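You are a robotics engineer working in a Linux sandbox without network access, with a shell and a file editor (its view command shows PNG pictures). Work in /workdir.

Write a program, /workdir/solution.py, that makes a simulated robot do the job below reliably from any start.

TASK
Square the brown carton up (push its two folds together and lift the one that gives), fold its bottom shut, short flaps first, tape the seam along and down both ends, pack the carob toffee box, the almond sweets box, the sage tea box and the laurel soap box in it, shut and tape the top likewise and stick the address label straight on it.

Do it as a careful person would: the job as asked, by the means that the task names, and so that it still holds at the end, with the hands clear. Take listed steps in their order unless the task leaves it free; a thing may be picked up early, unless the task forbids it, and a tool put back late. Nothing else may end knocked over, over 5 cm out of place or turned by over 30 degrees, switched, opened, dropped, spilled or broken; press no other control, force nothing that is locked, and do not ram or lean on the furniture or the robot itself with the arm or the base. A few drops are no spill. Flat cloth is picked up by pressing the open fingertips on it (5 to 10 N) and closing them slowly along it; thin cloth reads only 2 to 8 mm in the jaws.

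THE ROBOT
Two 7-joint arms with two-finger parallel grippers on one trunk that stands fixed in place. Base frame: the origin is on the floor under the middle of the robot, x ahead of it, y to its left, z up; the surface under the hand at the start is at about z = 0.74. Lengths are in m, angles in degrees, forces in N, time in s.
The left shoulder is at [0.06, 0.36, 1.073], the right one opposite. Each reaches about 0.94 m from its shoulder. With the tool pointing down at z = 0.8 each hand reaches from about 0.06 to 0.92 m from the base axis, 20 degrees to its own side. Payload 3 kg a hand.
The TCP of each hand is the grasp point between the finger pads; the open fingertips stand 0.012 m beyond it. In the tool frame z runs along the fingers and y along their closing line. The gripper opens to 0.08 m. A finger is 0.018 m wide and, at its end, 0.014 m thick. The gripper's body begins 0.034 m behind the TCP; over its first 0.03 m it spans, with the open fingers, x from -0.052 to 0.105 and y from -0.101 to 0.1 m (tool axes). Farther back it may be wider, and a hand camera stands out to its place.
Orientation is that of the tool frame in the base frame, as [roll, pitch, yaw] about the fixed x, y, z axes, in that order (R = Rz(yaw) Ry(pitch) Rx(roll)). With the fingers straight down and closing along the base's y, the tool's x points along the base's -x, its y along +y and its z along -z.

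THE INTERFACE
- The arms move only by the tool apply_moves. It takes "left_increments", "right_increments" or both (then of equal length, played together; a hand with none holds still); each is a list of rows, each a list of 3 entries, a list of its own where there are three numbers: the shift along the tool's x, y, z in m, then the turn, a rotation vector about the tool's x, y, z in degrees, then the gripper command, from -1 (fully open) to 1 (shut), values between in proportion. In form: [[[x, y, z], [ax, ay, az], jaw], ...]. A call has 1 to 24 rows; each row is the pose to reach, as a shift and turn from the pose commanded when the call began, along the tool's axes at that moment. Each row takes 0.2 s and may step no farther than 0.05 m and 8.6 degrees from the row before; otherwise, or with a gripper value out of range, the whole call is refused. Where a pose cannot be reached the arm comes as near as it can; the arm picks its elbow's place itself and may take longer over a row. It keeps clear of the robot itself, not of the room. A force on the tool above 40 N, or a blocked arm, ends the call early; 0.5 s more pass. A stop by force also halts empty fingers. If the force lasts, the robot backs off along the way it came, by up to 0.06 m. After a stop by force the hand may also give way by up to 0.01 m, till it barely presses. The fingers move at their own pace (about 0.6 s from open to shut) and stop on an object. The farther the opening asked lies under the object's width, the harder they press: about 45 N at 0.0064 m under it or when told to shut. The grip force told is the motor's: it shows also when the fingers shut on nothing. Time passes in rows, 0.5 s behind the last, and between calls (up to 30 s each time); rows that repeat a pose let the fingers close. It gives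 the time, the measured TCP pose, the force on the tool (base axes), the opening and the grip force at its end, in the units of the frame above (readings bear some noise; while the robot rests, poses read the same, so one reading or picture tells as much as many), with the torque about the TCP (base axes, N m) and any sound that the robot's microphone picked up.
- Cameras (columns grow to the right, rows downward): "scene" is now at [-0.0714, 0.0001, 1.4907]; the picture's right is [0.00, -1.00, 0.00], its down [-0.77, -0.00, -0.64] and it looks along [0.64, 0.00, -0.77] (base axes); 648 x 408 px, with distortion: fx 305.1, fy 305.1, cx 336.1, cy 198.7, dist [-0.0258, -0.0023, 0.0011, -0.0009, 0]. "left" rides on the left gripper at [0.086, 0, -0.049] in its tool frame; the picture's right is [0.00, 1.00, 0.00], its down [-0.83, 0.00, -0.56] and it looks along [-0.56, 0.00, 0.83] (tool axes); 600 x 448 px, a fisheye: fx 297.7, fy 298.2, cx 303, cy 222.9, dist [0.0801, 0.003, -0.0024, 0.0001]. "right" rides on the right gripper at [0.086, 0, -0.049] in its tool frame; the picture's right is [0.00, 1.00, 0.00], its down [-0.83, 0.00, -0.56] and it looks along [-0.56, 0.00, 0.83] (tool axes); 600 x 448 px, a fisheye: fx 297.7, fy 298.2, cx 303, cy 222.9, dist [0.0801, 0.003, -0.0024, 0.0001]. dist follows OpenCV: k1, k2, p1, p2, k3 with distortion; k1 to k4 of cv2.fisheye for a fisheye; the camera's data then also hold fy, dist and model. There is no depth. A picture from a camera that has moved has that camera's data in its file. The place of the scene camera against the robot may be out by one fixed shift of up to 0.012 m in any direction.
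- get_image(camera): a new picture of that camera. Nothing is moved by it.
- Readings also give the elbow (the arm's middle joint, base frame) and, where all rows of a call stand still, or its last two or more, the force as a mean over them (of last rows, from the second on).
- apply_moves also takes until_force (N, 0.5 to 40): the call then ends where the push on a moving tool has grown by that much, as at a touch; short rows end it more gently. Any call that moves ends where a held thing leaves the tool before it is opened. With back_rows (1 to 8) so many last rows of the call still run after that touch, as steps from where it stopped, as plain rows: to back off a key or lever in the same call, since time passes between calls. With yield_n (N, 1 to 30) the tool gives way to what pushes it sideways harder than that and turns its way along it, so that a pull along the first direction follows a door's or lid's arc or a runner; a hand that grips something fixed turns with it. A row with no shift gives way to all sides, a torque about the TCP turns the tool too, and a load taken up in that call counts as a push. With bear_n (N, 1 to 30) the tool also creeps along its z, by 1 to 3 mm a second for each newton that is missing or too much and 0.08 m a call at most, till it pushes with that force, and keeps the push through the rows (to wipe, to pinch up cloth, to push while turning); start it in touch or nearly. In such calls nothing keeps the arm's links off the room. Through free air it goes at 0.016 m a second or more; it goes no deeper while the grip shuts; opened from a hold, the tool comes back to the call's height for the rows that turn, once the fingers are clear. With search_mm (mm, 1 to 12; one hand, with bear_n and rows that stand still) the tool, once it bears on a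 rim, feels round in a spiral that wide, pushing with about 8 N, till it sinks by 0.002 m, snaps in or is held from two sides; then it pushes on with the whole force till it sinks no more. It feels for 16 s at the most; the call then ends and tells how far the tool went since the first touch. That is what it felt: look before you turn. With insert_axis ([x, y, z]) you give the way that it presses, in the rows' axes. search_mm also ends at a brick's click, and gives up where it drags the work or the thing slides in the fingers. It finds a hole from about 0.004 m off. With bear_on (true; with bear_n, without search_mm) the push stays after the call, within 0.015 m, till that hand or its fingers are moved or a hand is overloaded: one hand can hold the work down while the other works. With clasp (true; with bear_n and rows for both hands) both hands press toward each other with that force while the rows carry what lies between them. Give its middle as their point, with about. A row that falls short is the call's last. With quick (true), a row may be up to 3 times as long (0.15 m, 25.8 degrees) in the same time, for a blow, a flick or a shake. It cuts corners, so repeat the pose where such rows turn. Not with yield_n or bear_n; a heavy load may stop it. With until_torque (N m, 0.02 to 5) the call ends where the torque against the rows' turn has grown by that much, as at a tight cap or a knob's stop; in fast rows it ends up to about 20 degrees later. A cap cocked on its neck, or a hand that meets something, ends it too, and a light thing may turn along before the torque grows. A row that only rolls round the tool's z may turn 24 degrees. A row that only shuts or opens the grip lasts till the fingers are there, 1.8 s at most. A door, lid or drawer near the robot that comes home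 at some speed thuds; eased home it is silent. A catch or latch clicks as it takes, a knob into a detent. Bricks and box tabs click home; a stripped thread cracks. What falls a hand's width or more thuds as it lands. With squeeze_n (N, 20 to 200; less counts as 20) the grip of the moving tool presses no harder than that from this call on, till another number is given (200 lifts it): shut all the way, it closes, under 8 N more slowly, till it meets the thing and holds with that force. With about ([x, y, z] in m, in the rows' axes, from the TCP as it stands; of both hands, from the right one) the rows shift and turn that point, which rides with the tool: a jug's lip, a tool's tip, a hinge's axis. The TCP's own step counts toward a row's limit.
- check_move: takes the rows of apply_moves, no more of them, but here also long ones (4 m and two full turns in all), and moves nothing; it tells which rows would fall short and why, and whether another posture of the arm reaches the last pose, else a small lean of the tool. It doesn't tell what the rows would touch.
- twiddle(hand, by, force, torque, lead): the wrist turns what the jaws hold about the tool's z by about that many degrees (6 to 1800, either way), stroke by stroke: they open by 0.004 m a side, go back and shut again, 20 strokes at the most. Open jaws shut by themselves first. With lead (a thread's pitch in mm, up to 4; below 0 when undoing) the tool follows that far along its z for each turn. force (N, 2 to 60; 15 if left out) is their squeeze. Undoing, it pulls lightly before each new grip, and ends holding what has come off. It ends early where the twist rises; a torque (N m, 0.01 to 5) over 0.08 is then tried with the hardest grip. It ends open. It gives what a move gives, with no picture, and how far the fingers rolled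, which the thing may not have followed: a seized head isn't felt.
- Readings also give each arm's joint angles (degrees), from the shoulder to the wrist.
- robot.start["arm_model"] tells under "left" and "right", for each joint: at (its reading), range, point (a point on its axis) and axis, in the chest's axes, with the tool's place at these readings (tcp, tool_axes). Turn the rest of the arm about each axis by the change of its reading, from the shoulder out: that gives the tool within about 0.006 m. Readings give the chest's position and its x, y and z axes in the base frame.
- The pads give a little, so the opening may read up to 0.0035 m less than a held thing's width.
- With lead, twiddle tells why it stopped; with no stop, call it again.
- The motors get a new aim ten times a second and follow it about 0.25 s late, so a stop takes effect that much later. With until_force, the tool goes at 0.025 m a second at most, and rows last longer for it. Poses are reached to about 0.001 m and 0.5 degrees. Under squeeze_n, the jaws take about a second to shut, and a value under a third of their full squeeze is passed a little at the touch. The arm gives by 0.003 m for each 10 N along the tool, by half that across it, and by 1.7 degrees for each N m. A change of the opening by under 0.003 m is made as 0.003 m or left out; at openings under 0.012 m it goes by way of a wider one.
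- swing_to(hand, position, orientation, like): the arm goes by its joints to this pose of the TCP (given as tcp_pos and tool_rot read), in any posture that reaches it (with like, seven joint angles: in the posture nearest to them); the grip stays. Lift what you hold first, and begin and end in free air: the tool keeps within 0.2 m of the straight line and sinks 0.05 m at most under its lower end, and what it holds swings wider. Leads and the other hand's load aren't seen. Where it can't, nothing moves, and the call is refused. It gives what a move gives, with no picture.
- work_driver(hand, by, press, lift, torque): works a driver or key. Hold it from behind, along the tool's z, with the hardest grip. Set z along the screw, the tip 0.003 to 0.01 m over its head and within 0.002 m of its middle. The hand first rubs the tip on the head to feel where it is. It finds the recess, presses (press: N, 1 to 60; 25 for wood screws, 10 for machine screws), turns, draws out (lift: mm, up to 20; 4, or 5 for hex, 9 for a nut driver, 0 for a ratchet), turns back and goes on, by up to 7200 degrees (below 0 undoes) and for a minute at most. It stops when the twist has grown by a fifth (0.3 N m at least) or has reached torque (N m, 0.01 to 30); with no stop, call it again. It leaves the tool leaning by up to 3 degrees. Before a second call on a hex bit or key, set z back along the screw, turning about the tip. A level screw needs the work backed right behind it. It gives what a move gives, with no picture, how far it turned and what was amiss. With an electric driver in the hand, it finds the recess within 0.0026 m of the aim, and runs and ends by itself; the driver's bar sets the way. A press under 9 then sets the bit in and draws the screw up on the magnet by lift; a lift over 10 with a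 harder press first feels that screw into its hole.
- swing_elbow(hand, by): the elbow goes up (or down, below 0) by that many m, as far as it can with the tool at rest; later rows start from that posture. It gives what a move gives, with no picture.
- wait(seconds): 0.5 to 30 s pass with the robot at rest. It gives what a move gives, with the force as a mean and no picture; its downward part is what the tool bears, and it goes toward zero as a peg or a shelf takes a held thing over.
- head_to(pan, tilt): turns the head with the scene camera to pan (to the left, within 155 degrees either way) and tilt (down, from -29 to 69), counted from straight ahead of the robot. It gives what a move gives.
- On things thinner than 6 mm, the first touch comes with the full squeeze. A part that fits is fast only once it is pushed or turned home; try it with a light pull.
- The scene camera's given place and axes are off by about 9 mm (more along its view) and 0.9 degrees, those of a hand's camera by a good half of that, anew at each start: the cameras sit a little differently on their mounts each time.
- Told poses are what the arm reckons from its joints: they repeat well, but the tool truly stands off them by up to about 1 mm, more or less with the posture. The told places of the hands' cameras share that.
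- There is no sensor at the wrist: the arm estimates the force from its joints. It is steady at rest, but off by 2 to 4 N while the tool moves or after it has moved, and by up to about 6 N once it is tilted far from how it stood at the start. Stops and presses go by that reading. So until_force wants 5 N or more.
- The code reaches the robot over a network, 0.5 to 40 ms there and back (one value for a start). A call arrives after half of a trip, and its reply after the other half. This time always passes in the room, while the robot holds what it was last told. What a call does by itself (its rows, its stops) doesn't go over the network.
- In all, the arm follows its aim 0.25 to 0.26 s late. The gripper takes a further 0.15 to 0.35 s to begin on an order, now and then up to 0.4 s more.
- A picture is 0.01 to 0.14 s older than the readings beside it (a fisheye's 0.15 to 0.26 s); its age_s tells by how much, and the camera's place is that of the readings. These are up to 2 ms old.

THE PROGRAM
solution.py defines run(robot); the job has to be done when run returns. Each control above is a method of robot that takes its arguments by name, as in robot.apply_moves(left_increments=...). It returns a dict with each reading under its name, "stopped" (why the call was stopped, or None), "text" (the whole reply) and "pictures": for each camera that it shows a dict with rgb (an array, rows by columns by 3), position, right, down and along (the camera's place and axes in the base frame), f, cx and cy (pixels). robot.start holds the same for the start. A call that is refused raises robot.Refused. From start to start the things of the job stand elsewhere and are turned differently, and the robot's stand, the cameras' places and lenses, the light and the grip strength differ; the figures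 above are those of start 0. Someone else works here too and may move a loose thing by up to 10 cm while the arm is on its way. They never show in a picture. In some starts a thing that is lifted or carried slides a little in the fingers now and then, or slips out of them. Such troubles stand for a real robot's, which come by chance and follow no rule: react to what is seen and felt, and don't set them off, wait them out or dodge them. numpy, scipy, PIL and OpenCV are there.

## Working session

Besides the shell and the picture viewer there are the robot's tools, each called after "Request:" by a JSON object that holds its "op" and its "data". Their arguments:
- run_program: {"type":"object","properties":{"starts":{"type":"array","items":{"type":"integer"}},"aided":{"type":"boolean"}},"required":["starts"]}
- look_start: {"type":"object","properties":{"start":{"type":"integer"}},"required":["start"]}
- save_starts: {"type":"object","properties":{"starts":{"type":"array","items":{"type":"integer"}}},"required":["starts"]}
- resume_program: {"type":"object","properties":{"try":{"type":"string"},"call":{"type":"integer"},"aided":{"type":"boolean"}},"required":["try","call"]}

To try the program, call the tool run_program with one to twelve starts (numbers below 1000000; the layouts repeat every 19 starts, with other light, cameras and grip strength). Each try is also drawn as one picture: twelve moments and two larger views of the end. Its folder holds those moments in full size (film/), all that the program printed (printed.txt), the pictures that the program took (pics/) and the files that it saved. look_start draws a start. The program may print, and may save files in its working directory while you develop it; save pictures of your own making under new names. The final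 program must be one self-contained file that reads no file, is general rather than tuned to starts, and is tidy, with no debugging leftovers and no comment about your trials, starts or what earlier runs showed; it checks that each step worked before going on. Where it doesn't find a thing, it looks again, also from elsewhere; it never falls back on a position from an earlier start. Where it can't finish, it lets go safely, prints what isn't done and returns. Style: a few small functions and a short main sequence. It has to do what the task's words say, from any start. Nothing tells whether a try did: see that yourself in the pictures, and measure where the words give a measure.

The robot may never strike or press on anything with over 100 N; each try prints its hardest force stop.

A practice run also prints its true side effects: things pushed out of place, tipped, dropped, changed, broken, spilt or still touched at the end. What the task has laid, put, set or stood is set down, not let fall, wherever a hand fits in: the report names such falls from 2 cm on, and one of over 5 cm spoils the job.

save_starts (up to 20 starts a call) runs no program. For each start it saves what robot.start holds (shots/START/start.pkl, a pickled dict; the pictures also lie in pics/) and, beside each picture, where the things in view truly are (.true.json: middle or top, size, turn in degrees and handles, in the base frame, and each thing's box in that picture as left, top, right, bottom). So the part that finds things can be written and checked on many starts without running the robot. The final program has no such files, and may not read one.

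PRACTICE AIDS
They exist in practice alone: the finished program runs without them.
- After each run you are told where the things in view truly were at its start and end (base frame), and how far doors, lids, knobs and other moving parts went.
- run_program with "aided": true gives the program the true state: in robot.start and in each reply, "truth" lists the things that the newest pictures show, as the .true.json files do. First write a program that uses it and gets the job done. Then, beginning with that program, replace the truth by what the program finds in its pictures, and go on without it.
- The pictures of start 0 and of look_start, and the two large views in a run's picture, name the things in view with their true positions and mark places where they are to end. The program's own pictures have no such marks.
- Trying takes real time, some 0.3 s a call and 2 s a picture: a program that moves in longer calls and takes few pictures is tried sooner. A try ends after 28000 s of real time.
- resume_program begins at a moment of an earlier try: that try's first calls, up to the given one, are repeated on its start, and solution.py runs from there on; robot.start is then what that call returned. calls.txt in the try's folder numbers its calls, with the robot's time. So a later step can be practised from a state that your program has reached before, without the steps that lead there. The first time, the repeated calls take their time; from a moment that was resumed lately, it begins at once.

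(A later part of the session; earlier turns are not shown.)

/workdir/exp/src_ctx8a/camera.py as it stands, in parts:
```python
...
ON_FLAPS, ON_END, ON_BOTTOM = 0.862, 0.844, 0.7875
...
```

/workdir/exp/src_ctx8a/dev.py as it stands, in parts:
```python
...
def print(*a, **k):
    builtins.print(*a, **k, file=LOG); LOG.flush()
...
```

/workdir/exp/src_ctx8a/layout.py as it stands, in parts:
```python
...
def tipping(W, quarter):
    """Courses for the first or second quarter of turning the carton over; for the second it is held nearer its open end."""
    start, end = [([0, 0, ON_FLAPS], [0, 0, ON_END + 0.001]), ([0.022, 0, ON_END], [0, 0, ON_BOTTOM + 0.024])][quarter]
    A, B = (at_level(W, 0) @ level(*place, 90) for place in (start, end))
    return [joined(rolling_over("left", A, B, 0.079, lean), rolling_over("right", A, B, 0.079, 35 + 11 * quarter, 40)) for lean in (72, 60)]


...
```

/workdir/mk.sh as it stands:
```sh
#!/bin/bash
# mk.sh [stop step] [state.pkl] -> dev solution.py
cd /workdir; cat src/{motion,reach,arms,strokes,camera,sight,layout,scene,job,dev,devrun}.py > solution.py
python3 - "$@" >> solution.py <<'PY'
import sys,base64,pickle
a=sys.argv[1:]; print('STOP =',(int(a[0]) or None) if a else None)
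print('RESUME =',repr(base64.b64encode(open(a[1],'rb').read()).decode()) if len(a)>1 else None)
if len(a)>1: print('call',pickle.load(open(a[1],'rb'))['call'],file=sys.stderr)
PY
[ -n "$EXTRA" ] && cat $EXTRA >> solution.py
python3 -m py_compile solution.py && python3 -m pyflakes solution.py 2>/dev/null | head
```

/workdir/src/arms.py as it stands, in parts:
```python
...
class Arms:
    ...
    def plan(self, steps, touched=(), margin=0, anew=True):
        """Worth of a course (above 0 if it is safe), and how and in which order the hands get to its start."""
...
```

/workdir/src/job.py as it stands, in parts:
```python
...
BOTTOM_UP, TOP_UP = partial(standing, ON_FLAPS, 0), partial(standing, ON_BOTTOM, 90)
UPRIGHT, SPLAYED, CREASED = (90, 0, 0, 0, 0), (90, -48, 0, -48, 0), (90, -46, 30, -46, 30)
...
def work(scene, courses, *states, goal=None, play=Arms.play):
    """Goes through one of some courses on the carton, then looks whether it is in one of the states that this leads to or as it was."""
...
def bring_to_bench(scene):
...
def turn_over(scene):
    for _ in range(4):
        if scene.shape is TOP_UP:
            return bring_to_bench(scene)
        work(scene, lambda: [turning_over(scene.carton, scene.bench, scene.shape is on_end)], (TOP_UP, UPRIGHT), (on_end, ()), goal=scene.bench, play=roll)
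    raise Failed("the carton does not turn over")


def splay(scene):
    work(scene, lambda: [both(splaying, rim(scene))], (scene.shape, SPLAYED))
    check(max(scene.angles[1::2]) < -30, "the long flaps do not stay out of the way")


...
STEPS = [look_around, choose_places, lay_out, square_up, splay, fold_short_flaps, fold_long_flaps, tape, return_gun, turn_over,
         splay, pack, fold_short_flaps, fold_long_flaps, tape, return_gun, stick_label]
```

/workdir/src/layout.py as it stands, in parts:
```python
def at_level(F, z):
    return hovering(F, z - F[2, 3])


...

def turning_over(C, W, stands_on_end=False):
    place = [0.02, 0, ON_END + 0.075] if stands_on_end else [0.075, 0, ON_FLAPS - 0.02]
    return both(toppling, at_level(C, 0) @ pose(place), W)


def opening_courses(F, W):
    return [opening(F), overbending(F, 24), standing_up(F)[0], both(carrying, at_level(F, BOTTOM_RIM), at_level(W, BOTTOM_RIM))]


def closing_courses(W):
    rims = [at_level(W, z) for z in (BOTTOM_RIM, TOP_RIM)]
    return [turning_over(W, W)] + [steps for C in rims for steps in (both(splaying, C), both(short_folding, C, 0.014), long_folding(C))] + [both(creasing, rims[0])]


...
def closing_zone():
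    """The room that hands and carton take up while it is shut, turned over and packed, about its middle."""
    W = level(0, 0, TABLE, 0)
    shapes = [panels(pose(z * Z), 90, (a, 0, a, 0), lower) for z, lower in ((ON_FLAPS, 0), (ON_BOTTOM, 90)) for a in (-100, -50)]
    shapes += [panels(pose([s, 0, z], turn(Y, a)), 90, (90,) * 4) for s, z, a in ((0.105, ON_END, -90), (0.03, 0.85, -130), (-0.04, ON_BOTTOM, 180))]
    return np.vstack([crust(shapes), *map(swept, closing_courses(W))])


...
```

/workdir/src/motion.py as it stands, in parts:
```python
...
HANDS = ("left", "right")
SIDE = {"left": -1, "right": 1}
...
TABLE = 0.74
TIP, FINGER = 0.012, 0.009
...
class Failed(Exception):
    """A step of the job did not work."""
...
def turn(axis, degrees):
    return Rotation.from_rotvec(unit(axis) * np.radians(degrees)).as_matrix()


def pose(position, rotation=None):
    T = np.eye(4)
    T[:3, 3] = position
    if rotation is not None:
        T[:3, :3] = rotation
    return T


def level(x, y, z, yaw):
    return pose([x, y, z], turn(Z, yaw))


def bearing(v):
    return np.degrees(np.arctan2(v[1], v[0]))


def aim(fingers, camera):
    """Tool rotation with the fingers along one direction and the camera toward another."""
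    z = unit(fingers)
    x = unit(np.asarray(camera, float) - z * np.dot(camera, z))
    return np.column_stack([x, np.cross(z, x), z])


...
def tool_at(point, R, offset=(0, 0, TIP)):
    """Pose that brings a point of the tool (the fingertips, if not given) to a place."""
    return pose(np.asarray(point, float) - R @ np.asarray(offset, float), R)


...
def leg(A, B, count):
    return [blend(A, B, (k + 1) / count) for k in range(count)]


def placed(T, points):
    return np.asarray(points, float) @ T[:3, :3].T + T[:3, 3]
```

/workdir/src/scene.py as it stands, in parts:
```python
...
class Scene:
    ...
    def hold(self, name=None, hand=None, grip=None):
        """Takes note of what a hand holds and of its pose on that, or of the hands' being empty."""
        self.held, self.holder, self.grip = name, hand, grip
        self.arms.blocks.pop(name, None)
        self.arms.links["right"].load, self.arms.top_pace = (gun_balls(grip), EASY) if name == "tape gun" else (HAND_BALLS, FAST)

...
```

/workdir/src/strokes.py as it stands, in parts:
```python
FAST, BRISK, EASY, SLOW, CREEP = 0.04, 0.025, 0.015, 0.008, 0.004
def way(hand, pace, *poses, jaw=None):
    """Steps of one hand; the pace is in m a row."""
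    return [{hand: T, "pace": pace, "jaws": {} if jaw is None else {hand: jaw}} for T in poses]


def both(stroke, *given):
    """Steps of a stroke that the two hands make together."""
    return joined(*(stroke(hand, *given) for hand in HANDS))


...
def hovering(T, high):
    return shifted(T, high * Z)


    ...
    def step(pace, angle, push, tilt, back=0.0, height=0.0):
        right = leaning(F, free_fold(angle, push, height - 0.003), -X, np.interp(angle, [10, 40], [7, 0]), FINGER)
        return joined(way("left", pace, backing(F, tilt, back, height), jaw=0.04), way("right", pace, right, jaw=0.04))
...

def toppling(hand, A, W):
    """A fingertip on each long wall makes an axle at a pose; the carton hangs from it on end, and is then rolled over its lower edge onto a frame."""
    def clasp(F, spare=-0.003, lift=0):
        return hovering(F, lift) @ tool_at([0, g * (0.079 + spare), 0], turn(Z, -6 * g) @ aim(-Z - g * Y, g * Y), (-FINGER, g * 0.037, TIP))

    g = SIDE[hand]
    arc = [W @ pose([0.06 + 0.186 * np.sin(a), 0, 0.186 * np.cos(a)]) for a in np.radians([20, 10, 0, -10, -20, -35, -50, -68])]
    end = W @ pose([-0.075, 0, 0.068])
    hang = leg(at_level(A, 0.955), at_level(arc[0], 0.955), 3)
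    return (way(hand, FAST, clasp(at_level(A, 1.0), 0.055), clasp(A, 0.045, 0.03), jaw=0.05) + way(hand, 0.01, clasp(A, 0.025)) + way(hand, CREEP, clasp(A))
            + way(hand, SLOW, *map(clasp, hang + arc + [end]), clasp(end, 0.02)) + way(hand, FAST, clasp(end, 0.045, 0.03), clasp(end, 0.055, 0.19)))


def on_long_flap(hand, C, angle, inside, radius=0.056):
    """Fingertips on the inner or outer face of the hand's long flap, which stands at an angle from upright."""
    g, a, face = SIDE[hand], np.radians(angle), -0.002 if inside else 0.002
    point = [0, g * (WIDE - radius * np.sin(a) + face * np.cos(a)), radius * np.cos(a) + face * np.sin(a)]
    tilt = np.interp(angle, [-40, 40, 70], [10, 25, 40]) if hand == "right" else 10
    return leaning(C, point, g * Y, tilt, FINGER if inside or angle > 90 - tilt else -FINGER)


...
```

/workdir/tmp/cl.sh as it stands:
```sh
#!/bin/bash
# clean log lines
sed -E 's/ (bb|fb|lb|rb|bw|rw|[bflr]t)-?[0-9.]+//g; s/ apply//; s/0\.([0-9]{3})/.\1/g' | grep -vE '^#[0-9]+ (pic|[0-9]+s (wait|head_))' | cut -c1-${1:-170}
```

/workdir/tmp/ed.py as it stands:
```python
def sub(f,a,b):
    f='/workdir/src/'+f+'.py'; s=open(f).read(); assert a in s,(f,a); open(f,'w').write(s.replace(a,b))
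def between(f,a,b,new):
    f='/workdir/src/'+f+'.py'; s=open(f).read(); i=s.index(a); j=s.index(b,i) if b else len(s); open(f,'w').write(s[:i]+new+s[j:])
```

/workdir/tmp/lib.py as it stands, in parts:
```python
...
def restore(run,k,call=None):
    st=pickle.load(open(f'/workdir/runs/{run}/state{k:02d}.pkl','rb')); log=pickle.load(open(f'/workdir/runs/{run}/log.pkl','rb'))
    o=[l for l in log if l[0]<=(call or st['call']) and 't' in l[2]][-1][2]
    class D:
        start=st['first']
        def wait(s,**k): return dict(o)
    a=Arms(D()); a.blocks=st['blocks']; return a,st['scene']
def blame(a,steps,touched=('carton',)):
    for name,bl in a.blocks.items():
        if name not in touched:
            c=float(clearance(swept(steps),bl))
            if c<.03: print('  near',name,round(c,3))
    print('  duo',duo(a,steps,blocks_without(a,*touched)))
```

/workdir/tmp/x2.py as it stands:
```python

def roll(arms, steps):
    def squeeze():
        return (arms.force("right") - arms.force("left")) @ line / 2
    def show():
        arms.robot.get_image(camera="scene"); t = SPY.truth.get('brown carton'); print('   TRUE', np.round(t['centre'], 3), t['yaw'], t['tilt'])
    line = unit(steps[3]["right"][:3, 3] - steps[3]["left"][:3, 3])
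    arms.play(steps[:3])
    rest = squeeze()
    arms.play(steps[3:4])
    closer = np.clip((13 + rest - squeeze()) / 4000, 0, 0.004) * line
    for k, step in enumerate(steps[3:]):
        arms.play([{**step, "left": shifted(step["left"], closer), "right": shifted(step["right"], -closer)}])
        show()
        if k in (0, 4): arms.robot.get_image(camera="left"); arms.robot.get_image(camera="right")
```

```bash
cd /workdir; python3 - <<'EOF'
exec(open('tmp/ed.py').read())
between('strokes','def toppling(','def on_long_flap(','''def toppling(hand, A, W, lean):
    """A fingertip on each long wall makes an axle at a pose; the carton hangs from it on end, and is then rolled over its lower edge onto a frame."""
    def clasp(F, spare=-0.003, lift=0):
        return hovering(F, lift) @ tool_at([0, g * (0.079 + spare), 0], R, (-FINGER, g * 0.037, TIP))

    g = SIDE[hand]
    R = turn(Y, lean if hand == "left" else 10) @ turn(Z, -6 * g) @ aim(-Z - g * Y, g * Y)
    arc = [W @ pose([0.09 + 0.186 * np.sin(a), 0, 0.186 * np.cos(a)]) for a in np.radians([20, 10, 0, -10, -20, -35, -50, -68])]
    end = W @ pose([-0.075, 0, 0.068])
    hang = leg(at_level(A, 0.955), at_level(arc[0], 0.955), 3)
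    return (way(hand, FAST, clasp(at_level(A, 1.0), 0.055), clasp(A, 0.045, 0.03), jaw=0.05) + way(hand, 0.01, clasp(A, 0.025)) + way(hand, CREEP, clasp(A))
            + way(hand, SLOW, *map(clasp, hang + arc + [end]), clasp(end, 0.02)) + way(hand, FAST, clasp(end, 0.045, 0.03), clasp(end, 0.055, 0.19)))


''')
sub('layout','return both(toppling, at_level(C, 0) @ pose(place), W)','return [both(toppling, at_level(C, 0) @ pose(place), W, lean) for lean in (22, 35, 10)]')
sub('layout','[turning_over(W, W)]','turning_over(W, W)[:1]')
sub('layout','((0.105, ON_END, -90), (0.03, 0.85, -130), (-0.04, ON_BOTTOM, 180))','((0.135, ON_END, -90), (0.06, 0.85, -130))')
sub('job','lambda: [turning_over(scene.carton, scene.bench, scene.shape is on_end)]','lambda: turning_over(scene.carton, scene.bench, scene.shape is on_end)')
EOF
EXTRA=tmp/x2.py ./mk.sh 10 runs/067_start5/state09.pkl; OMP_NUM_THREADS=1 python3 - <<'EOF'
exec(open('tmp/lib.py').read())
for n in (5,13,2,7,10,4):
    a,s=restore('067_start%d'%n,9); sts=turning_over(s['carton'],s['bench']); print(n,s['bench'][:2,3],bearing(s['bench'][:,0]).round(),[round(a.plan(st,['carton'])[0],2) for st in sts]); blame(a,sts[0])
EOF
```

```text
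5 [ 0.42 -0.18] -144.0 [np.float64(3.16), np.float64(3.3), np.float64(3.04)]
  duo (np.float64(0.9036125917625175), 'l:j5@17')
13 [ 0.42 -0.22] -144.0 [np.float64(3.09), np.float64(3.39), np.float64(-0.07)]
  near carob toffee box 0.007
  duo (np.float64(0.33680190520757114), 'l:hand@17')
2 [ 0.4  -0.18] -138.0 [np.float64(2.82), np.float64(3.31), np.float64(2.53)]
  duo (np.float64(0.9868212503299634), 'l:miss@19')
7 [ 0.46 -0.18] -143.0 [np.float64(3.17), np.float64(3.34), np.float64(-0.03)]
  duo (np.float64(0.9064822861074011), 'l:j5@17')
10 [ 0.46 -0.18] -155.0 [np.float64(3.13), np.float64(2.98), np.float64(3.13)]
  duo (np.float64(0.5410185726425538), 'l:j5@17')
4 [ 0.42 -0.18] -144.0 [np.float64(3.13), np.float64(3.31), np.float64(3.01)]
  near tape gun 0.029
  duo (np.float64(0.912332918516059), 'l:j5@17')call 363
```

Request:
{"op": "resume_program", "data": {"try": "067_start5", "call": 363, "aided": true}}

```text
start 5: the program ran to its end; ended at 774 s after 151 calls; force stops 4, the hardest at 59 N; side effects: pp carton back bottom is still touched; pp carton front bottom is still touched; picture: runs/069_start5/film.png
truly, at the start (base frame, m): brown carton middle [0.362, -0.209, 0.742], turned -68.0 degrees; carob toffee box middle [0.306, 0.054, 0.756], turned 44.0 degrees; brown carton inside top [0.326, -0.223, 0.818], turned -68.0 degrees; almond sweets box middle [0.49, 0.23, 0.758], turned 71.0 degrees; sage tea box middle [0.429, -0.015, 0.76], turned 95.0 degrees; laurel soap box middle [0.456, 0.093, 0.755], turned 122.0 degrees; address label middle [0.593, 0.069, 0.815], turned -79.0 degrees; label feeder middle [0.619, 0.074, 0.777], turned -79.0 degrees; brown carton back top flap middle [0.496, -0.316, 0.751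], turned to 0.0 degrees (shut 90.0, open 0.0); brown carton back wall middle [0.419, -0.348, 0.751], turned to 178.0 degrees (shut 90.0, open 0.0); brown carton front top flap middle [0.44, -0.177, 0.742], turned to 0.0 degrees (shut 90.0, open 0.0); brown carton left top flap middle [0.427, -0.155, 0.748], turned to 0.0 degrees (shut 90.0, open 0.0); brown carton left wall middle [0.353, -0.185, 0.748], turned to 2.0 degrees (shut 90.0, open 0.0); brown carton back bottom flap middle [0.341, -0.379, 0.751], turned to 0.0 degrees (shut 90.0, open 0.0); red tape gun middle [0.459, -0.529, 0.769], turned 6.0 degrees; brown carton front bottom flap middle [0.285, -0.24, 0.742], turned to 0.0 degrees (shut 90.0, open 0.0)
truly, at the end (base frame, m): brown carton middle [0.483, -0.052, 0.861], turned -119.0 degrees; carob toffee box middle [0.382, 0.24, 0.756], turned 0.0 degrees; brown carton inside top [0.551, -0.089, 0.901], turned -119.0 degrees; almond sweets box middle [0.49, 0.23, 0.758], turned 71.0 degrees; sage tea box middle [0.442, 0.36, 0.76], turned -180.0 degrees; laurel soap box middle [0.559, 0.34, 0.755], turned 180.0 degrees; address label middle [0.55, 0.09, 0.815], turned -57.0 degrees; brown carton right bottom flap middle [0.52, -0.148, 0.903], turned to 89.9 degrees (shut 90.0, open 0.0); brown carton left bottom flap middle [0.579, -0.035, 0.903], turned to 89.9 degrees (shut 90.0, open 0.0); brown carton left wall middle [0.598, -0.002, 0.861], turned to 87.5 degrees (shut 90.0, open 0.0); brown carton right wall middle [0.501, -0.181, 0.861], turned to 87.5 degrees (shut 90.0, open 0.0); brown carton back bottom flap middle [0.582, -0.113, 0.907], turned to 90.2 degrees (shut 90.0, open 0.0); brown carton front bottom flap middle [0.517, -0.071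, 0.907], turned to 90.2 degrees (shut 90.0, open 0.0); brown carton back wall middle [0.615, -0.131, 0.861], turned to 92.5 degrees (shut 90.0, open 0.0); brown carton right top flap middle [0.501, -0.181, 0.782], turned to 0.0 degrees (shut 90.0, open 0.0); label feeder middle [0.619, 0.076, 0.777], turned -79.0 degrees
truly, parts that move: brown carton back top flap turns from 90 (shut) to 0 (open) degrees: 0 at the start, 0 to 3.4 on the way, 1.7 at the end; brown carton back wall turns from 90 (shut) to 0 (open) degrees: 178 at the start, 92.5 to 178 on the way, 92.5 at the end; brown carton front top flap turns from 90 (shut) to 0 (open) degrees: 0 at the start, -1.4 to 1.1 on the way, -0.8 at the end; brown carton left top flap turns from 90 (shut) to 0 (open) degrees: 0 at the start, 0 to 0 on the way, 0 at the end; brown carton left wall turns from 90 (shut) to 0 (open) degrees: 2 at the start, 2 to 87.5 on the way, 87.5 at the end; brown carton back bottom flap turns from 90 (shut) to 0 (open) degrees: 0 at the start, 0 to 90.3 on the way, 90.2 at the end; brown carton front bottom flap turns from 90 (shut) to 0 (open) degrees: 0 at the start, 0 to 90.3 on the way, 90.2 at the end; brown carton left bottom flap turns from 90 (shut) to 0 (open) degrees: 90 at the start, 89.8 to 90 on the way, 89.9 at the end
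in turn_over GivenUp() ['a move was stopped (stopped in row 6 (right hand): the force', 'a move was stopped (stopped in row 6 (right hand): the force', 'a move was stopped (stopped in row 6 (right hand): the force', 'a move was stopped (stopped in row 6 (left hand): the force ']
```

```bash
cd /workdir; d=$(ls -d runs/* | tail -1); cat $d/log.txt | tmp/cl.sh 170 | grep -v enter | head -70
```

```text
STEP 9 turn_over call 1 t 592.1
#2 598s L[.483 -.132 1.137] F[-0.2 0.1 1.3] w70 lw87.5
#3 601s swing L[.300 -.079 1.137] F[1.7 2.1 0.5] w70
#4 602s L[.301 -.079 1.022] F[0.9 2.2 1.5] w70 lw87.5
#5 606s R[.489 -.320 1.008] F[0.0 -1.9 0.0] w50 lw87.5
  ready 1 / 3 3.30 l2r0 5s
  look bottom (.432,-.172,-139) [86 94 90 93 90] sh0.88 err[-5 1] yaw-2.0 tilt90 lw88 1s
#10 609s L[.302 -.095 .893] F[1.0 1.9 1.5] w50 R[.494 -.307 .880] F[-0.8 -1.0 -2.3] w50 lw87.5
#11 611s L[.314 -.110 .864] F[0.8 2.0 2.6] w50 R[.481 -.292 .851] F[-0.4 -1.5 0.3] w50 lw87.5
#12 613s L[.332 -.131 .863] F[-2.0 5.4 1.9] w49 R[.464 -.272 .851] F[2.9 -5.3 -1.9] w50 lw87.5
#13 613s L[.333 -.131 .863] F[-4.9 7.9 1.4] w49 R[.464 -.271 .852] F[5.5 -8.0 -2.1] w50 lw87.5
   TRUE [ .386 -.111  .861] -140.0 90
#17 617s L[.309 -.147 .975] F[-3.4 8.8 0.4] w49 R[.436 -.290 .964] F[3.9 -6.2 -1.4] w50
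   TRUE [ .364 -.124  .892] -140.0 90
#19 618s L[.285 -.162 .976] F[-3.2 8.6 1.7] w49 R[.408 -.309 .964] F[4.2 -5.5 -0.1] w50
   TRUE [ .341 -.141  .891] -142.0 91
#21 620s L[.262 -.178 .976] F[-2.8 8.4 1.1] w49 R[.379 -.327 .965] F[4.1 -6.1 0.2] w50
   TRUE [ .317 -.159  .889] -144.0 90
#23 622s L[.261 -.178 .935] F[-3.7 7.7 1.2] w49 R[.379 -.328 .924] F[1.5 -7.5 0.2] w50
   TRUE [ .325 -.153  .867] -144.0 90
#27 623s L[.286 -.159 .944] F[-4.6 8.2 1.3] w49 R[.404 -.309 .933] F[2.3 -7.9 0.2] w50
   TRUE [ .349 -.136  .871] -144.0 90
#29 625s L[.313 -.140 .947] F[-4.0 8.3 0.8] w49 R[.431 -.290 .936] F[3.5 -6.1 1.0] w50
   TRUE [ .375 -.117  .872] -144.0 90
#31 626s L[.339 -.121 .944] F[-2.4 8.2 1.1] w49 R[.457 -.271 .932] F[3.4 -8.2 0.9] w50
   TRUE [ .402 -.098  .871] -144.0 91
#33 628s L[.364 -.103 .935] F[-2.8 8.1 -0.4] w49 R[.482 -.253 .924] F[2.6 -9.2 0.4] w50
   TRUE [ .429 -.078  .866] -144.0 90
#35 630s L[.399 -.077 .913] F[-4.0 8.8 2.6] w49 R[.517 -.228 .902] F[4.0 -7.8 -0.6] w50
   TRUE [ .452 -.062  .861] -144.0 90
#37 632s L[.428 -.056 .880] F[-3.3 7.5 1.9] w49 R[.545 -.207 .868] F[2.7 -7.4 -0.5] w50
   TRUE [ .452 -.062  .861] -144.0 90
#39 634s L[.452 -.039 .831] F[-3.4 7.8 2.4] w49 R[.570 -.189 .819] F[3.2 -6.9 0.6] w50
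   TRUE [ .452 -.062  .861] -144.0 90
#41 635s L[.446 -.043 .829] F[-2.8 7.2 1.7] w49 R[.564 -.194 .817] F[3.7 -6.0 1.2] w50
   TRUE [ .452 -.062  .861] -144.0 90
#43 636s L[.434 -.026 .829] F[0.9 2.1 1.8] w50 R[.576 -.209 .816] F[-1.3 -0.2 1.0] w50
   TRUE [ .452 -.061  .861] -144.0 90
#45 637s L[.419 -.005 .859] F[0.4 1.0 1.6] w50 R[.590 -.229 .846] F[-2.0 -0.3 1.7] w50
   TRUE [ .452 -.061  .861] -144.0 90
#47 638s L[.413 .003 1.020] F[0.8 2.5 2.4] w50 R[.596 -.237 1.006] F[-2.6 -2.1 0.5] w50
   TRUE [ .452 -.061  .861] -144.0 90
  look bottom (.498,-.127,-144) [89 86 90 93 90] sh0.92 err[-2 -3] yaw0.2 tilt90 lw88 5s
#53 651s L[.370 -.031 1.021] F[0.8 1.7 2.3] w50 lw87.5
#54 652s R[.554 -.275 1.008] F[-0.5 -1.5 -0.6] w50 lw87.5
  ready 1 / 3 3.52 l0r0 6s
  look bottom (.495,-.124,-141) [85 94 90 93 90] sh0.88 err[-7 1] yaw-3.1 tilt90 lw88 1s
#59 655s L[.368 -.045 .895] F[1.1 1.4 3.1] w50 R[.553 -.260 .880] F[-2.3 -0.6 1.0] w50 lw87.5
#60 656s L[.381 -.060 .865] F[0.4 2.2 2.5] w50 R[.540 -.245 .850] F[-0.8 -1.0 -0.2] w50 lw87.5
#61 658s L[.397 -.081 .864] F[-2.0 6.1 3.0] w49 R[.525 -.225 .850] F[2.3 -4.3 0.0] w50 lw87.5
#62 659s L[.397 -.081 .863] F[-5.0 9.9 2.6] w49 R[.524 -.225 .851] F[5.6 -7.5 0.0] w50 lw87.5
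   TRUE [ .452 -.063  .861] -142.0 90
#66 663s L[.355 -.115 .977] F[1.8 2.1 1.0] w50 R[.473 -.256 .963] F[-1.1 -2.0 0.1] w50
   TRUE [ .466 -.052  .861] -145.0 90
#68 665s L[.310 -.147 .977] F[1.6 2.6 2.3] w50 R[.426 -.290 .963] F[-1.2 -1.3 0.2] w50
   TRUE [ .466 -.052  .861] -145.0 90
#70 667s L[.264 -.180 .977] F[1.4 2.0 1.2] w50 R[.377 -.324 .963] F[-0.6 0.1 -0.6] w50
   TRUE [ .466 -.052  .861] -145.0 90
#72 669s L[.264 -.180 .937] F[0.5 1.2 2.0] w50 R[.378 -.324 .923] F[-1.2 -0.3 -0.6] w50
   TRUE [ .466 -.052  .861] -145.0 90
#76 671s L[.289 -.161 .946] F[1.0 1.2 0.5] w50 R[.403 -.305 .931] F[0.6 -0.5 1.0] w50
   TRUE [ .466 -.052  .861] -145.0 90
#78 672s L[.316 -.142 .949] F[0.9 1.2 1.5] w50 R[.429 -.286 .934] F[0.5 0.1 -1.1] w50
   TRUE [ .466 -.052  .861] -145.0 90
#80 674s L[.342 -.123 .945] F[1.5 0.7 1.5] w50 R[.456 -.267 .931] F[-1.7 -1.2 1.1] w50
   TRUE [ .466 -.052  .861] -145.0 90
#82 675s L[.367 -.105 .937] F[0.2 1.4 1.4] w50 R[.480 -.250 .923] F[-0.3 -2.0 0.0] w50
   TRUE [ .466 -.052  .861] -145.0 90
#84 677s L[.402 -.079 .914] F[0.5 1.7 1.9] w50 R[.515 -.224 .901] F[-0.3 -1.3 0.6] w50
   TRUE [ .478 -.038  .861] -142.0 90
```

```bash
cd /workdir
python3 - <<'EOF'
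exec(open('tmp/ed.py').read())
between('strokes','def toppling(','def on_long_flap(','''def toppling(hand, A, W, lean):
    """The knob on the back of each hand makes an axle at a pose; the carton hangs from it on end, and is then rolled over its lower edge onto a frame."""
    def clasp(F, spare=-0.002, lift=0):
        return hovering(F, lift) @ tool_at([0, g * (0.079 + spare), 0], R, (-0.052, g * 0.018, -0.045))

    g = SIDE[hand]
    R = turn(Y, lean) @ turn(Z, -4 * g) @ turn(X, -15 * g) @ aim(-Z, g * Y)
    arc = [W @ pose([0.09 + 0.191 * np.sin(a), 0, 0.191 * np.cos(a)]) for a in np.radians([23, 10, 0, -10, -20, -35, -50, -65])]
    end = W @ pose([-0.075, 0, 0.08])
    hang = leg(at_level(A, 0.955), at_level(arc[0], 0.955), 3)
    return (way(hand, FAST, clasp(at_level(A, 1.05), 0.04), clasp(A, 0.03, 0.03), jaw=0.012) + way(hand, 0.01, clasp(A, 0.02)) + way(hand, CREEP, clasp(A))
            + way(hand, SLOW, *map(clasp, hang + arc + [end]), clasp(end, 0.02)) + way(hand, FAST, clasp(end, 0.03, 0.03), clasp(end, 0.04, 0.23)))


''')
sub('layout','[0.02, 0, ON_END + 0.075] if stands_on_end else [0.075, 0, ON_FLAPS - 0.02]','[0.03, 0, ON_END + 0.075] if stands_on_end else [0.075, 0, ON_FLAPS - 0.03]')
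EOF
OMP_NUM_THREADS=1 python3 - <<'EOF'
exec(open('tmp/lib.py').read())
W=level(0,0,TABLE,0); st=turning_over(W,W)[0]
for h in HANDS: print(st[3][h].round(3), st[-4][h][:3,3])
for n in (5,13,2,7,10,4):
    a,s=restore('067_start%d'%n,9); sts=turning_over(s['carton'],s['bench']); print(n,s['bench'][:2,3],bearing(s['bench'][:,0]).round(),[round(a.plan(st,['carton'])[0],2) for st in sts]); blame(a,sts[0])
EOF
cat >> tmp/x2.py <<'EOF'
def turn_over(scene):
    work(scene, lambda: turning_over(scene.carton, scene.bench, scene.shape is on_end), (TOP_UP, UPRIGHT), (on_end, ()), goal=scene.bench, play=roll)
STEPS[9] = turn_over
def insist(step, scene, *given): return step(scene, *given)
EOF
EXTRA=tmp/x2.py ./mk.sh 10 runs/067_start5/state09.pkl
```

```text
[[-0.034 -0.925 -0.379  0.04 ]
 [-0.964 -0.07   0.258 -0.117]
 [-0.265  0.374 -0.889  0.785]
 [ 0.     0.     0.     1.   ]] [-0.1105 -0.1167  0.7729]
[[-0.034  0.925 -0.379  0.04 ]
 [ 0.964 -0.07  -0.258  0.117]
 [-0.265 -0.374 -0.889  0.785]
 [ 0.     0.     0.     1.   ]] [-0.1105  0.1167  0.7729]
5 [ 0.42 -0.18] -144.0 [np.float64(3.03), np.float64(2.54), np.float64(3.09)]
  duo (np.float64(0.4587331136365113), 'r:j4@7')
13 [ 0.42 -0.22] -144.0 [np.float64(3.2), np.float64(2.8), np.float64(3.39)]
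  near carob toffee box 0.01
  near tape gun 0.021
  duo (np.float64(0.49465213733316976), 'l:hand@17')
2 [ 0.4  -0.18] -138.0 [np.float64(2.93), np.float64(2.54), np.float64(3.1)]
  duo (np.float64(0.47658516077055046), 'r:j4@7')
7 [ 0.46 -0.18] -143.0 [np.float64(3.51), np.float64(3.36), np.float64(3.39)]
  duo (np.float64(0.8600349804406923), 'r:j4@7')
10 [ 0.46 -0.18] -155.0 [np.float64(3.02), np.float64(2.47), np.float64(3.0)]
  near label 0.017
  near tape gun 0.021
  duo (np.float64(0.3143755547294423), 'r:miss@5')
4 [ 0.42 -0.18] -144.0 [np.float64(3.11), np.float64(2.65), np.float64(3.2)]
  near tape gun 0.009
  duo (np.float64(0.43358346620572946), 'r:hand@3')call 363
```

```bash
cd /workdir; sed -i 's/for lean in (22, 35, 10)/for lean in (15, 22, 5)/' src/layout.py; EXTRA=tmp/x2.py ./mk.sh 10 runs/067_start5/state09.pkl
```

```text
call 363
```

Request:
{"op": "resume_program", "data": {"try": "067_start5", "call": 363, "aided": true}}

```text
start 5: the program ran to its end; ended at 651 s after 54 calls; force stops 0; side effects: none; picture: runs/070_start5/film.png
truly, at the start (base frame, m): brown carton middle [0.362, -0.209, 0.742], turned -68.0 degrees; carob toffee box middle [0.306, 0.054, 0.756], turned 44.0 degrees; brown carton inside top [0.326, -0.223, 0.818], turned -68.0 degrees; almond sweets box middle [0.49, 0.23, 0.758], turned 71.0 degrees; sage tea box middle [0.429, -0.015, 0.76], turned 95.0 degrees; laurel soap box middle [0.456, 0.093, 0.755], turned 122.0 degrees; address label middle [0.593, 0.069, 0.815], turned -79.0 degrees; label feeder middle [0.619, 0.074, 0.777], turned -79.0 degrees; brown carton back top flap middle [0.496, -0.316, 0.751], turned to 0.0 degrees (shut 90.0, open 0.0); brown carton back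 wall middle [0.419, -0.348, 0.751], turned to 178.0 degrees (shut 90.0, open 0.0); brown carton front top flap middle [0.44, -0.177, 0.742], turned to 0.0 degrees (shut 90.0, open 0.0); brown carton left top flap middle [0.427, -0.155, 0.748], turned to 0.0 degrees (shut 90.0, open 0.0); brown carton left wall middle [0.353, -0.185, 0.748], turned to 2.0 degrees (shut 90.0, open 0.0); brown carton back bottom flap middle [0.341, -0.379, 0.751], turned to 0.0 degrees (shut 90.0, open 0.0); red tape gun middle [0.459, -0.529, 0.769], turned 6.0 degrees; brown carton front bottom flap middle [0.285, -0.24, 0.742], turned to 0.0 degrees (shut 90.0, open 0.0)
truly, at the end (base frame, m): brown carton middle [0.477, -0.042, 0.861], turned -142.0 degrees; carob toffee box middle [0.382, 0.24, 0.756], turned 0.0 degrees; brown carton inside top [0.524, -0.103, 0.901], turned -142.0 degrees; almond sweets box middle [0.49, 0.23, 0.758], turned 71.0 degrees; sage tea box middle [0.442, 0.36, 0.76], turned -180.0 degrees; laurel soap box middle [0.559, 0.34, 0.755], turned 180.0 degrees; address label middle [0.593, 0.069, 0.815], turned -79.0 degrees; brown carton right bottom flap middle [0.472, -0.145, 0.903], turned to 89.9 degrees (shut 90.0, open 0.0); brown carton back bottom flap middle [0.543, -0.137, 0.907], turned to 90.2 degrees (shut 90.0, open 0.0); brown carton back wall middle [0.566, -0.167, 0.861], turned to 92.5 degrees (shut 90.0, open 0.0); brown carton right wall middle [0.441, -0.168, 0.861], turned to 87.5 degrees (shut 90.0, open 0.0); red tape gun middle [0.461, -0.53, 0.769], turned 7.0 degrees; brown carton front bottom flap middle [0.5, -0.072, 0.907], turned to 90.2 degrees (shut 90.0, open 0.0); brown carton back top flap middle [0.566, -0.167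, 0.778], turned to 0.3 degrees (shut 90.0, open 0.0); brown carton right top flap middle [0.441, -0.168, 0.782], turned to -0.0 degrees (shut 90.0, open 0.0)
truly, parts that move: brown carton back top flap turns from 90 (shut) to 0 (open) degrees: 0 at the start, 0 to 0.6 on the way, 0.3 at the end; brown carton back wall turns from 90 (shut) to 0 (open) degrees: 178 at the start, 92.5 to 178 on the way, 92.5 at the end; brown carton front top flap turns from 90 (shut) to 0 (open) degrees: 0 at the start, 0 to 0.8 on the way, 0.8 at the end; brown carton left top flap turns from 90 (shut) to 0 (open) degrees: 0 at the start, 0 to 0 on the way, 0 at the end; brown carton left wall turns from 90 (shut) to 0 (open) degrees: 2 at the start, 2 to 87.5 on the way, 87.5 at the end; brown carton back bottom flap turns from 90 (shut) to 0 (open) degrees: 0 at the start, 0 to 90.3 on the way, 90.2 at the end; brown carton front bottom flap turns from 90 (shut) to 0 (open) degrees: 0 at the start, 0 to 90.3 on the way, 90.2 at the end; brown carton left bottom flap turns from 90 (shut) to 0 (open) degrees: 90 at the start, 90 to 90 on the way, 90 at the end
DONE []
```

```bash
cd /workdir; d=$(ls -d runs/* | tail -1); cat $d/log.txt | tmp/cl.sh 170 | grep -v enter | head -70
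```

```text
STEP 9 turn_over call 1 t 592.1
#2 598s L[.483 -.132 1.138] F[1.1 0.3 1.5] w70 lw87.5
#3 601s swing L[.291 -.078 1.137] F[0.9 0.7 0.3] w70
#4 602s L[.291 -.079 .994] F[0.2 1.0 1.9] w70 lw87.5
#5 605s R[.481 -.334 .994] F[-0.8 -0.4 -1.0] w50 lw87.5
  ready 2 / 3 3.12 l2r0 4s
  look bottom (.431,-.171,-141) [87 88 90 93 90] sh0.83 err[-3 1] yaw0.2 tilt90 lw88 1s
#10 609s L[.296 -.090 .806] F[-0.5 1.3 1.5] w14 R[.482 -.323 .806] F[-0.3 0.5 -1.6] w12
#11 610s L[.302 -.098 .777] F[-0.2 0.9 1.6] w12 R[.475 -.315 .776] F[-1.9 -1.1 0.2] w12
#12 612s L[.316 -.114 .777] F[-2.6 2.5 0.8] w12 R[.462 -.298 .776] F[-0.5 -3.5 -1.8] w12 lw87.5
#13 613s L[.317 -.116 .777] F[-4.5 6.6 0.6] w12 R[.461 -.297 .777] F[2.2 -7.2 -1.5] w12 lw87.5
   TRUE [ .387 -.111  .862] -142.0 90
#17 617s L[.290 -.135 .899] F[-4.2 7.1 0.2] w12 R[.431 -.318 .900] F[3.3 -5.5 -2.6] w12
   TRUE [ .361 -.129  .977] -143.0 90
#19 618s L[.262 -.154 .899] F[-3.3 7.1 0.6] w12 R[.402 -.339 .899] F[3.5 -5.6 -0.6] w12
   TRUE [ .334 -.148  .975] -143.0 90
#21 620s L[.235 -.173 .900] F[-3.6 6.4 0.4] w12 R[.372 -.359 .900] F[2.7 -5.9 -0.9] w12
   TRUE [ .307 -.168  .974] -144.0 90
#23 622s L[.235 -.172 .860] F[-4.6 6.0 0.6] w12 R[.372 -.359 .861] F[0.6 -6.7 -0.5] w12
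   TRUE [ .309 -.167  .927] -144.0 89
#27 623s L[.268 -.148 .872] F[-4.7 6.4 0.4] w12 R[.406 -.335 .873] F[1.9 -6.6 -0.1] w12
   TRUE [ .342 -.142  .922] -144.0 89
#29 625s L[.295 -.129 .875] F[-4.6 7.6 0.4] w12 R[.432 -.315 .876] F[3.5 -5.5 -0.2] w12
   TRUE [ .369 -.123  .924] -144.0 90
#31 626s L[.322 -.108 .873] F[-2.9 6.6 1.0] w12 R[.459 -.296 .873] F[2.4 -5.9 -0.6] w12
   TRUE [ .395 -.104  .911] -144.0 90
#33 628s L[.348 -.090 .864] F[-3.5 6.2 -0.4] w12 R[.484 -.277 .864] F[2.2 -7.4 -0.9] w12
   TRUE [ .419 -.086  .897] -144.0 90
#35 630s L[.384 -.064 .842] F[-4.4 6.1 2.9] w12 R[.520 -.251 .841] F[2.0 -6.0 -1.1] w12
   TRUE [ .457 -.059  .892] -143.0 91
#37 632s L[.414 -.041 .807] F[-3.8 5.6 2.0] w12 R[.550 -.229 .807] F[1.5 -5.7 -1.2] w12
   TRUE [ .487 -.037  .878] -144.0 90
#39 634s L[.435 -.028 .767] F[-6.9 4.8 4.6] w12 R[.572 -.215 .767] F[0.9 -7.5 4.2] w12
   TRUE [ .481 -0.04   .861] -141.0 90
#41 635s L[.430 -.030 .766] F[-2.3 6.4 4.4] w12 R[.566 -.219 .766] F[3.3 -3.9 3.0] w12
   TRUE [ .477 -.043  .861] -142.0 90
#43 636s L[.417 -.014 .765] F[-0.1 1.6 1.2] w12 R[.577 -.234 .764] F[-1.0 0.1 0.6] w12
   TRUE [ .477 -.042  .861] -142.0 90
#45 636s L[.411 -.005 .795] F[0.0 1.1 0.8] w12 R[.582 -.242 .793] F[-2.2 0.2 0.6] w12
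   TRUE [ .477 -.042  .861] -142.0 90
#47 639s L[.405 .003 .994] F[0.1 2.3 1.2] w12 R[.589 -.250 .994] F[-3.1 -2.0 -0.2] w12
   TRUE [ .477 -.042  .861] -142.0 90
  look top (.522,-.104,-142) [87  0  0  1  2] sh0.85 err[-3 1] yaw-0.3 tilt90 lw88 4s
#53 648s L[.519 .399 1.137] F[1.1 0.9 1.1] w12 lw87.5
#54 651s R[.520 -.400 1.137] F[-2.1 0.8 0.4] w12
  WITHDRAW ['3.52 r0l0'] [0.92, 0.59, 0.85]
END 54 DONE
```

```bash
cd /workdir
python3 - <<'EOF'
exec(open('tmp/ed.py').read())
between('strokes','def toppling(','def on_long_flap(','''def tipping(hand, A, edge, lever, lean):
    """The knobs on the backs of the hands clasp the long walls at a pose, turn the carton in the air and roll it down over its lowest edge."""
    def clasp(F, lean, spare=-0.002, lift=0):
        R = turn(Y, lean) @ turn(X, -15 * g) @ aim(-Z, g * Y)
        return hovering(F, lift) @ tool_at([0, g * (0.079 + spare), 0], R, (-0.052, 0, -0.045))

    g, top = SIDE[hand], TABLE + np.linalg.norm(lever) + 0.012
    arc = [edge @ pose(turn(Y, -a) @ lever) for a in (70, 80, 90)]
    flight = [at_level(F, top) for F in [A] + leg(A, arc[0], 5)]
    poses = [clasp(F, lean - a) for F, a in zip(flight + arc, (0, 14, 28, 42, 56, 70, 70, 60, 48))]
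    return (way(hand, FAST, clasp(at_level(A, 1.05), lean / 2, 0.04), clasp(A, lean, 0.03, 0.03), jaw=0.012) + way(hand, 0.01, clasp(A, lean, 0.02))
            + way(hand, CREEP, clasp(A, lean)) + way(hand, 0.012, *poses[:6]) + way(hand, 0.006, *poses[6:], clasp(arc[2], lean - 48, 0.02, 0.005))
            + way(hand, FAST, clasp(at_level(arc[2], 1.05), lean - 48, 0.04)))


''')
between('layout','def turning_over(','def opening_courses','''def turning_over(C, W, quarter):
    """Courses for the first or second quarter of turning the carton over, which take it from one frame to another."""
    hold, lever, edge = [([0.05, 0, ON_FLAPS - 0.005], [0.152, 0, 0.117], 0.087), ([0.028, 0, ON_END + 0.04], [0.076, 0, 0.144], 0.104)][quarter]
    return [both(tipping, at_level(C, 0) @ pose(hold), W @ pose(edge * X), lever, lean) for lean in (45, 35, 55)]


''')
sub('layout','turning_over(W, W)[:1]','[turning_over(W, W, 0)[0], turning_over(W @ pose(-0.035 * X), W, 1)[0]]')
sub('layout','((0.135, ON_END, -90), (0.06, 0.85, -130))','((0.02, 0.9, -45), (-0.035, ON_END, -90), (-0.02, 0.87, -135))')
between('job','def turn_over(','def splay(','''def turn_over(scene):
    for _ in range(5):
        if scene.shape is TOP_UP:
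            return bring_to_bench(scene)
        quarter = int(scene.shape is on_end)
        state, goal = [((on_end, ()), scene.bench @ pose(-0.035 * X)), ((TOP_UP, UPRIGHT), scene.bench)][quarter]
        work(scene, lambda: turning_over(scene.carton, scene.bench, quarter), state, goal=goal, play=roll)
    raise Failed("the carton does not turn over")


''')
EOF
OMP_NUM_THREADS=1 python3 - <<'EOF'
exec(open('tmp/lib.py').read())
W=level(0,0,TABLE,0)
body=np.array([[x,y,z] for x in (-.03,.03) for y in (-.101,.101) for z in (-.03,-.108)]+[[.112,y,z] for y in (-.018,.018) for z in (-.047,-.08)]+[[x,y,.012] for x in (-.009,.009) for y in (-.02,.02)])
for q in (0,1):
  for st in turning_over(W,W,q): print(q,[int(1000*(placed(s['left'],body)[:,2].min()-TABLE)) for s in st])
for n in (5,13,2,7,10,4):
    a,s=restore('067_start%d'%n,9)
    for q,C in enumerate((s['carton'],s['bench']@pose(-.035*X))):
        sts=turning_over(C,s['bench'],q); print(n,s['bench'][:2,3],bearing(s['bench'][:,0]).round(),[float(round(a.plan(st,['carton'])[0],2)) for st in sts]); blame(a,sts[0])
EOF
```

```text
0 [236, 50, 20, 20, 107, 121, 130, 132, 130, 128, 107, 96, 80, 85, 238]
0 [236, 59, 29, 29, 116, 130, 131, 131, 130, 116, 95, 94, 78, 83, 236]
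0 [231, 43, 13, 13, 100, 110, 126, 130, 132, 130, 109, 97, 79, 84, 237]
1 [236, 77, 47, 47, 78, 92, 101, 103, 101, 99, 45, 26, 4, 9, 238]
1 [236, 86, 56, 56, 87, 101, 102, 102, 101, 87, 33, 24, 2, 7, 236]
1 [231, 70, 40, 40, 71, 81, 97, 101, 103, 101, 47, 27, 3, 8, 237]
5 [ 0.42 -0.18] -144.0 [3.23, 3.17, 3.05]
  duo (np.float64(0.8314493557973504), 'r:miss@2')
5 [ 0.42 -0.18] -144.0 [3.14, 3.14, 3.01]
  duo (np.float64(0.9702080790724322), 'l:miss@13')
13 [ 0.42 -0.22] -144.0 [3.31, 3.33, 3.13]
  duo (np.float64(0.9817056434577269), 'r:miss@4')
13 [ 0.42 -0.22] -144.0 [2.78, 2.81, 2.67]
  near carob toffee box 0.002
  duo (np.float64(0.07958426660621583), 'l:hand@13')
2 [ 0.4  -0.18] -138.0 [3.1, 3.14, 2.95]
  duo (np.float64(0.8030124897091828), 'r:j4@5')
2 [ 0.4  -0.18] -138.0 [3.14, 3.13, 3.02]
  duo (np.float64(0.9586472368966954), 'l:miss@15')
7 [ 0.46 -0.18] -143.0 [3.25, 3.15, 3.1]
  duo (np.float64(0.9854908955869747), 'r:miss@5')
7 [ 0.46 -0.18] -143.0 [3.16, 3.16, 3.12]
  duo (np.float64(0.9825564139062789), 'l:miss@13')
10 [ 0.46 -0.18] -155.0 [3.3, 3.35, 2.46]
  duo (np.float64(0.4365183099071961), 'r:j2@4')
10 [ 0.46 -0.18] -155.0 [3.4, 3.32, 2.87]
  duo (np.float64(0.7731788449198603), 'r:j2@4')
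4 [ 0.42 -0.18] -144.0 [3.28, 3.26, 3.13]
  duo (np.float64(0.8913188388688837), 'r:j6@4')
4 [ 0.42 -0.18] -144.0 [3.2, 3.15, 3.15]
  duo (np.float64(0.9702233607280765), 'l:miss@13')
```

```bash
cd /workdir; python3 - <<'EOF'
exec(open('tmp/ed.py').read())
sub('layout','([0.028, 0, ON_END + 0.04], [0.076, 0, 0.144], 0.104)','([0.032, 0, ON_END + 0.04], [0.081, 0, 0.144], 0.104)')
s=open('tmp/x2.py').read(); open('tmp/x2.py','w').write(s[:s.index('def turn_over')])
EOF
EXTRA=tmp/x2.py ./mk.sh 0 runs/067_start5/state09.pkl
```

```text
call 363
```

Request:
{"op": "resume_program", "data": {"try": "067_start5", "call": 363, "aided": true}}

```text
start 5: the program ran to its end; ended at 940 s after 254 calls; force stops 4, the hardest at 57 N; side effects: pp carton left top is still touched; pp carton right top is still touched; picture: runs/071_start5/film.png
truly, at the start (base frame, m): brown carton middle [0.362, -0.209, 0.742], turned -68.0 degrees; carob toffee box middle [0.306, 0.054, 0.756], turned 44.0 degrees; brown carton inside top [0.326, -0.223, 0.818], turned -68.0 degrees; almond sweets box middle [0.49, 0.23, 0.758], turned 71.0 degrees; sage tea box middle [0.429, -0.015, 0.76], turned 95.0 degrees; laurel soap box middle [0.456, 0.093, 0.755], turned 122.0 degrees; address label middle [0.593, 0.069, 0.815], turned -79.0 degrees; label feeder middle [0.619, 0.074, 0.777], turned -79.0 degrees; brown carton back top flap middle [0.496, -0.316, 0.751], turned to 0.0 degrees (shut 90.0, open 0.0); brown carton back wall middle [0.419, -0.348, 0.751], turned to 178.0 degrees (shut 90.0, open 0.0); brown carton front top flap middle [0.44, -0.177, 0.742], turned to 0.0 degrees (shut 90.0, open 0.0); brown carton left top flap middle [0.427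, -0.155, 0.748], turned to 0.0 degrees (shut 90.0, open 0.0); brown carton left wall middle [0.353, -0.185, 0.748], turned to 2.0 degrees (shut 90.0, open 0.0); brown carton back bottom flap middle [0.341, -0.379, 0.751], turned to 0.0 degrees (shut 90.0, open 0.0); red tape gun middle [0.459, -0.529, 0.769], turned 6.0 degrees; brown carton front bottom flap middle [0.285, -0.24, 0.742], turned to 0.0 degrees (shut 90.0, open 0.0)
truly, at the end (base frame, m): brown carton middle [0.372, -0.117, 0.787], turned 36.0 degrees; carob toffee box middle [0.454, -0.153, 0.799], turned 36.0 degrees; almond sweets box middle [0.455, -0.156, 0.765], turned -144.0 degrees; laurel soap box middle [0.385, -0.204, 0.802], turned 36.0 degrees; address label middle [0.593, 0.069, 0.815], turned -79.0 degrees; brown carton left top flap middle [0.368, -0.214, 0.824], turned to 98.0 degrees (shut 90.0, open 0.0); brown carton right top flap middle [0.473, -0.141, 0.824], turned to 97.7 degrees (shut 90.0, open 0.0); brown carton left wall middle [0.339, -0.238, 0.787], turned to 87.5 degrees (shut 90.0, open 0.0); brown carton right wall middle [0.503, -0.117, 0.787], turned to 87.5 degrees (shut 90.0, open 0.0); brown carton right bottom flap middle [0.473, -0.141, 0.745], turned to 89.7 degrees (shut 90.0, open 0.0); brown carton back wall middle [0.469, -0.237, 0.787], turned to 92.5 degrees (shut 90.0, open 0.0); brown carton back top flap middle [0.485, -0.259, 0.86], turned to -45.7 degrees (shut 90.0, open 0.0); brown carton front top flap middle [0.356, -0.096, 0.86], turned to -45.4 degrees (shut 90.0, open 0.0); label feeder middle [0.619, 0.074, 0.777], turned -79.0 degrees; red tape gun middle [0.461, -0.53, 0.769], turned 7.0 degrees; leaflet middle [0.828, -0.277, 0.873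], turned -84.0 degrees
truly, parts that move: brown carton back top flap turns from 90 (shut) to 0 (open) degrees: 0 at the start, -67.6 to 0.6 on the way, -45.7 at the end; brown carton back wall turns from 90 (shut) to 0 (open) degrees: 178 at the start, 92.5 to 178 on the way, 92.5 at the end; brown carton front top flap turns from 90 (shut) to 0 (open) degrees: 0 at the start, -63.1 to 0.7 on the way, -45.4 at the end; brown carton left top flap turns from 90 (shut) to 0 (open) degrees: 0 at the start, 0 to 98 on the way, 98 at the end; brown carton left wall turns from 90 (shut) to 0 (open) degrees: 2 at the start, 2 to 87.5 on the way, 87.5 at the end; brown carton back bottom flap turns from 90 (shut) to 0 (open) degrees: 0 at the start, 0 to 90.3 on the way, 90.1 at the end; brown carton front bottom flap turns from 90 (shut) to 0 (open) degrees: 0 at the start, 0 to 90.3 on the way, 90 at the end; brown carton left bottom flap turns from 90 (shut) to 0 (open) degrees: 90 at the start, 89.7 to 90 on the way, 89.7 at the end
in fold_short_flaps GivenUp() ['no hand can bring the sage tea box to its place', 'a move was stopped (stopped in row 3 (right hand): the force', 'a move was stopped (stopped in row 3 (right hand): the force', 'a move was stopped (stopped in row 3 (right hand): the force', 'a move was stopped (stopped in row 3 (right hand): the force']
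```

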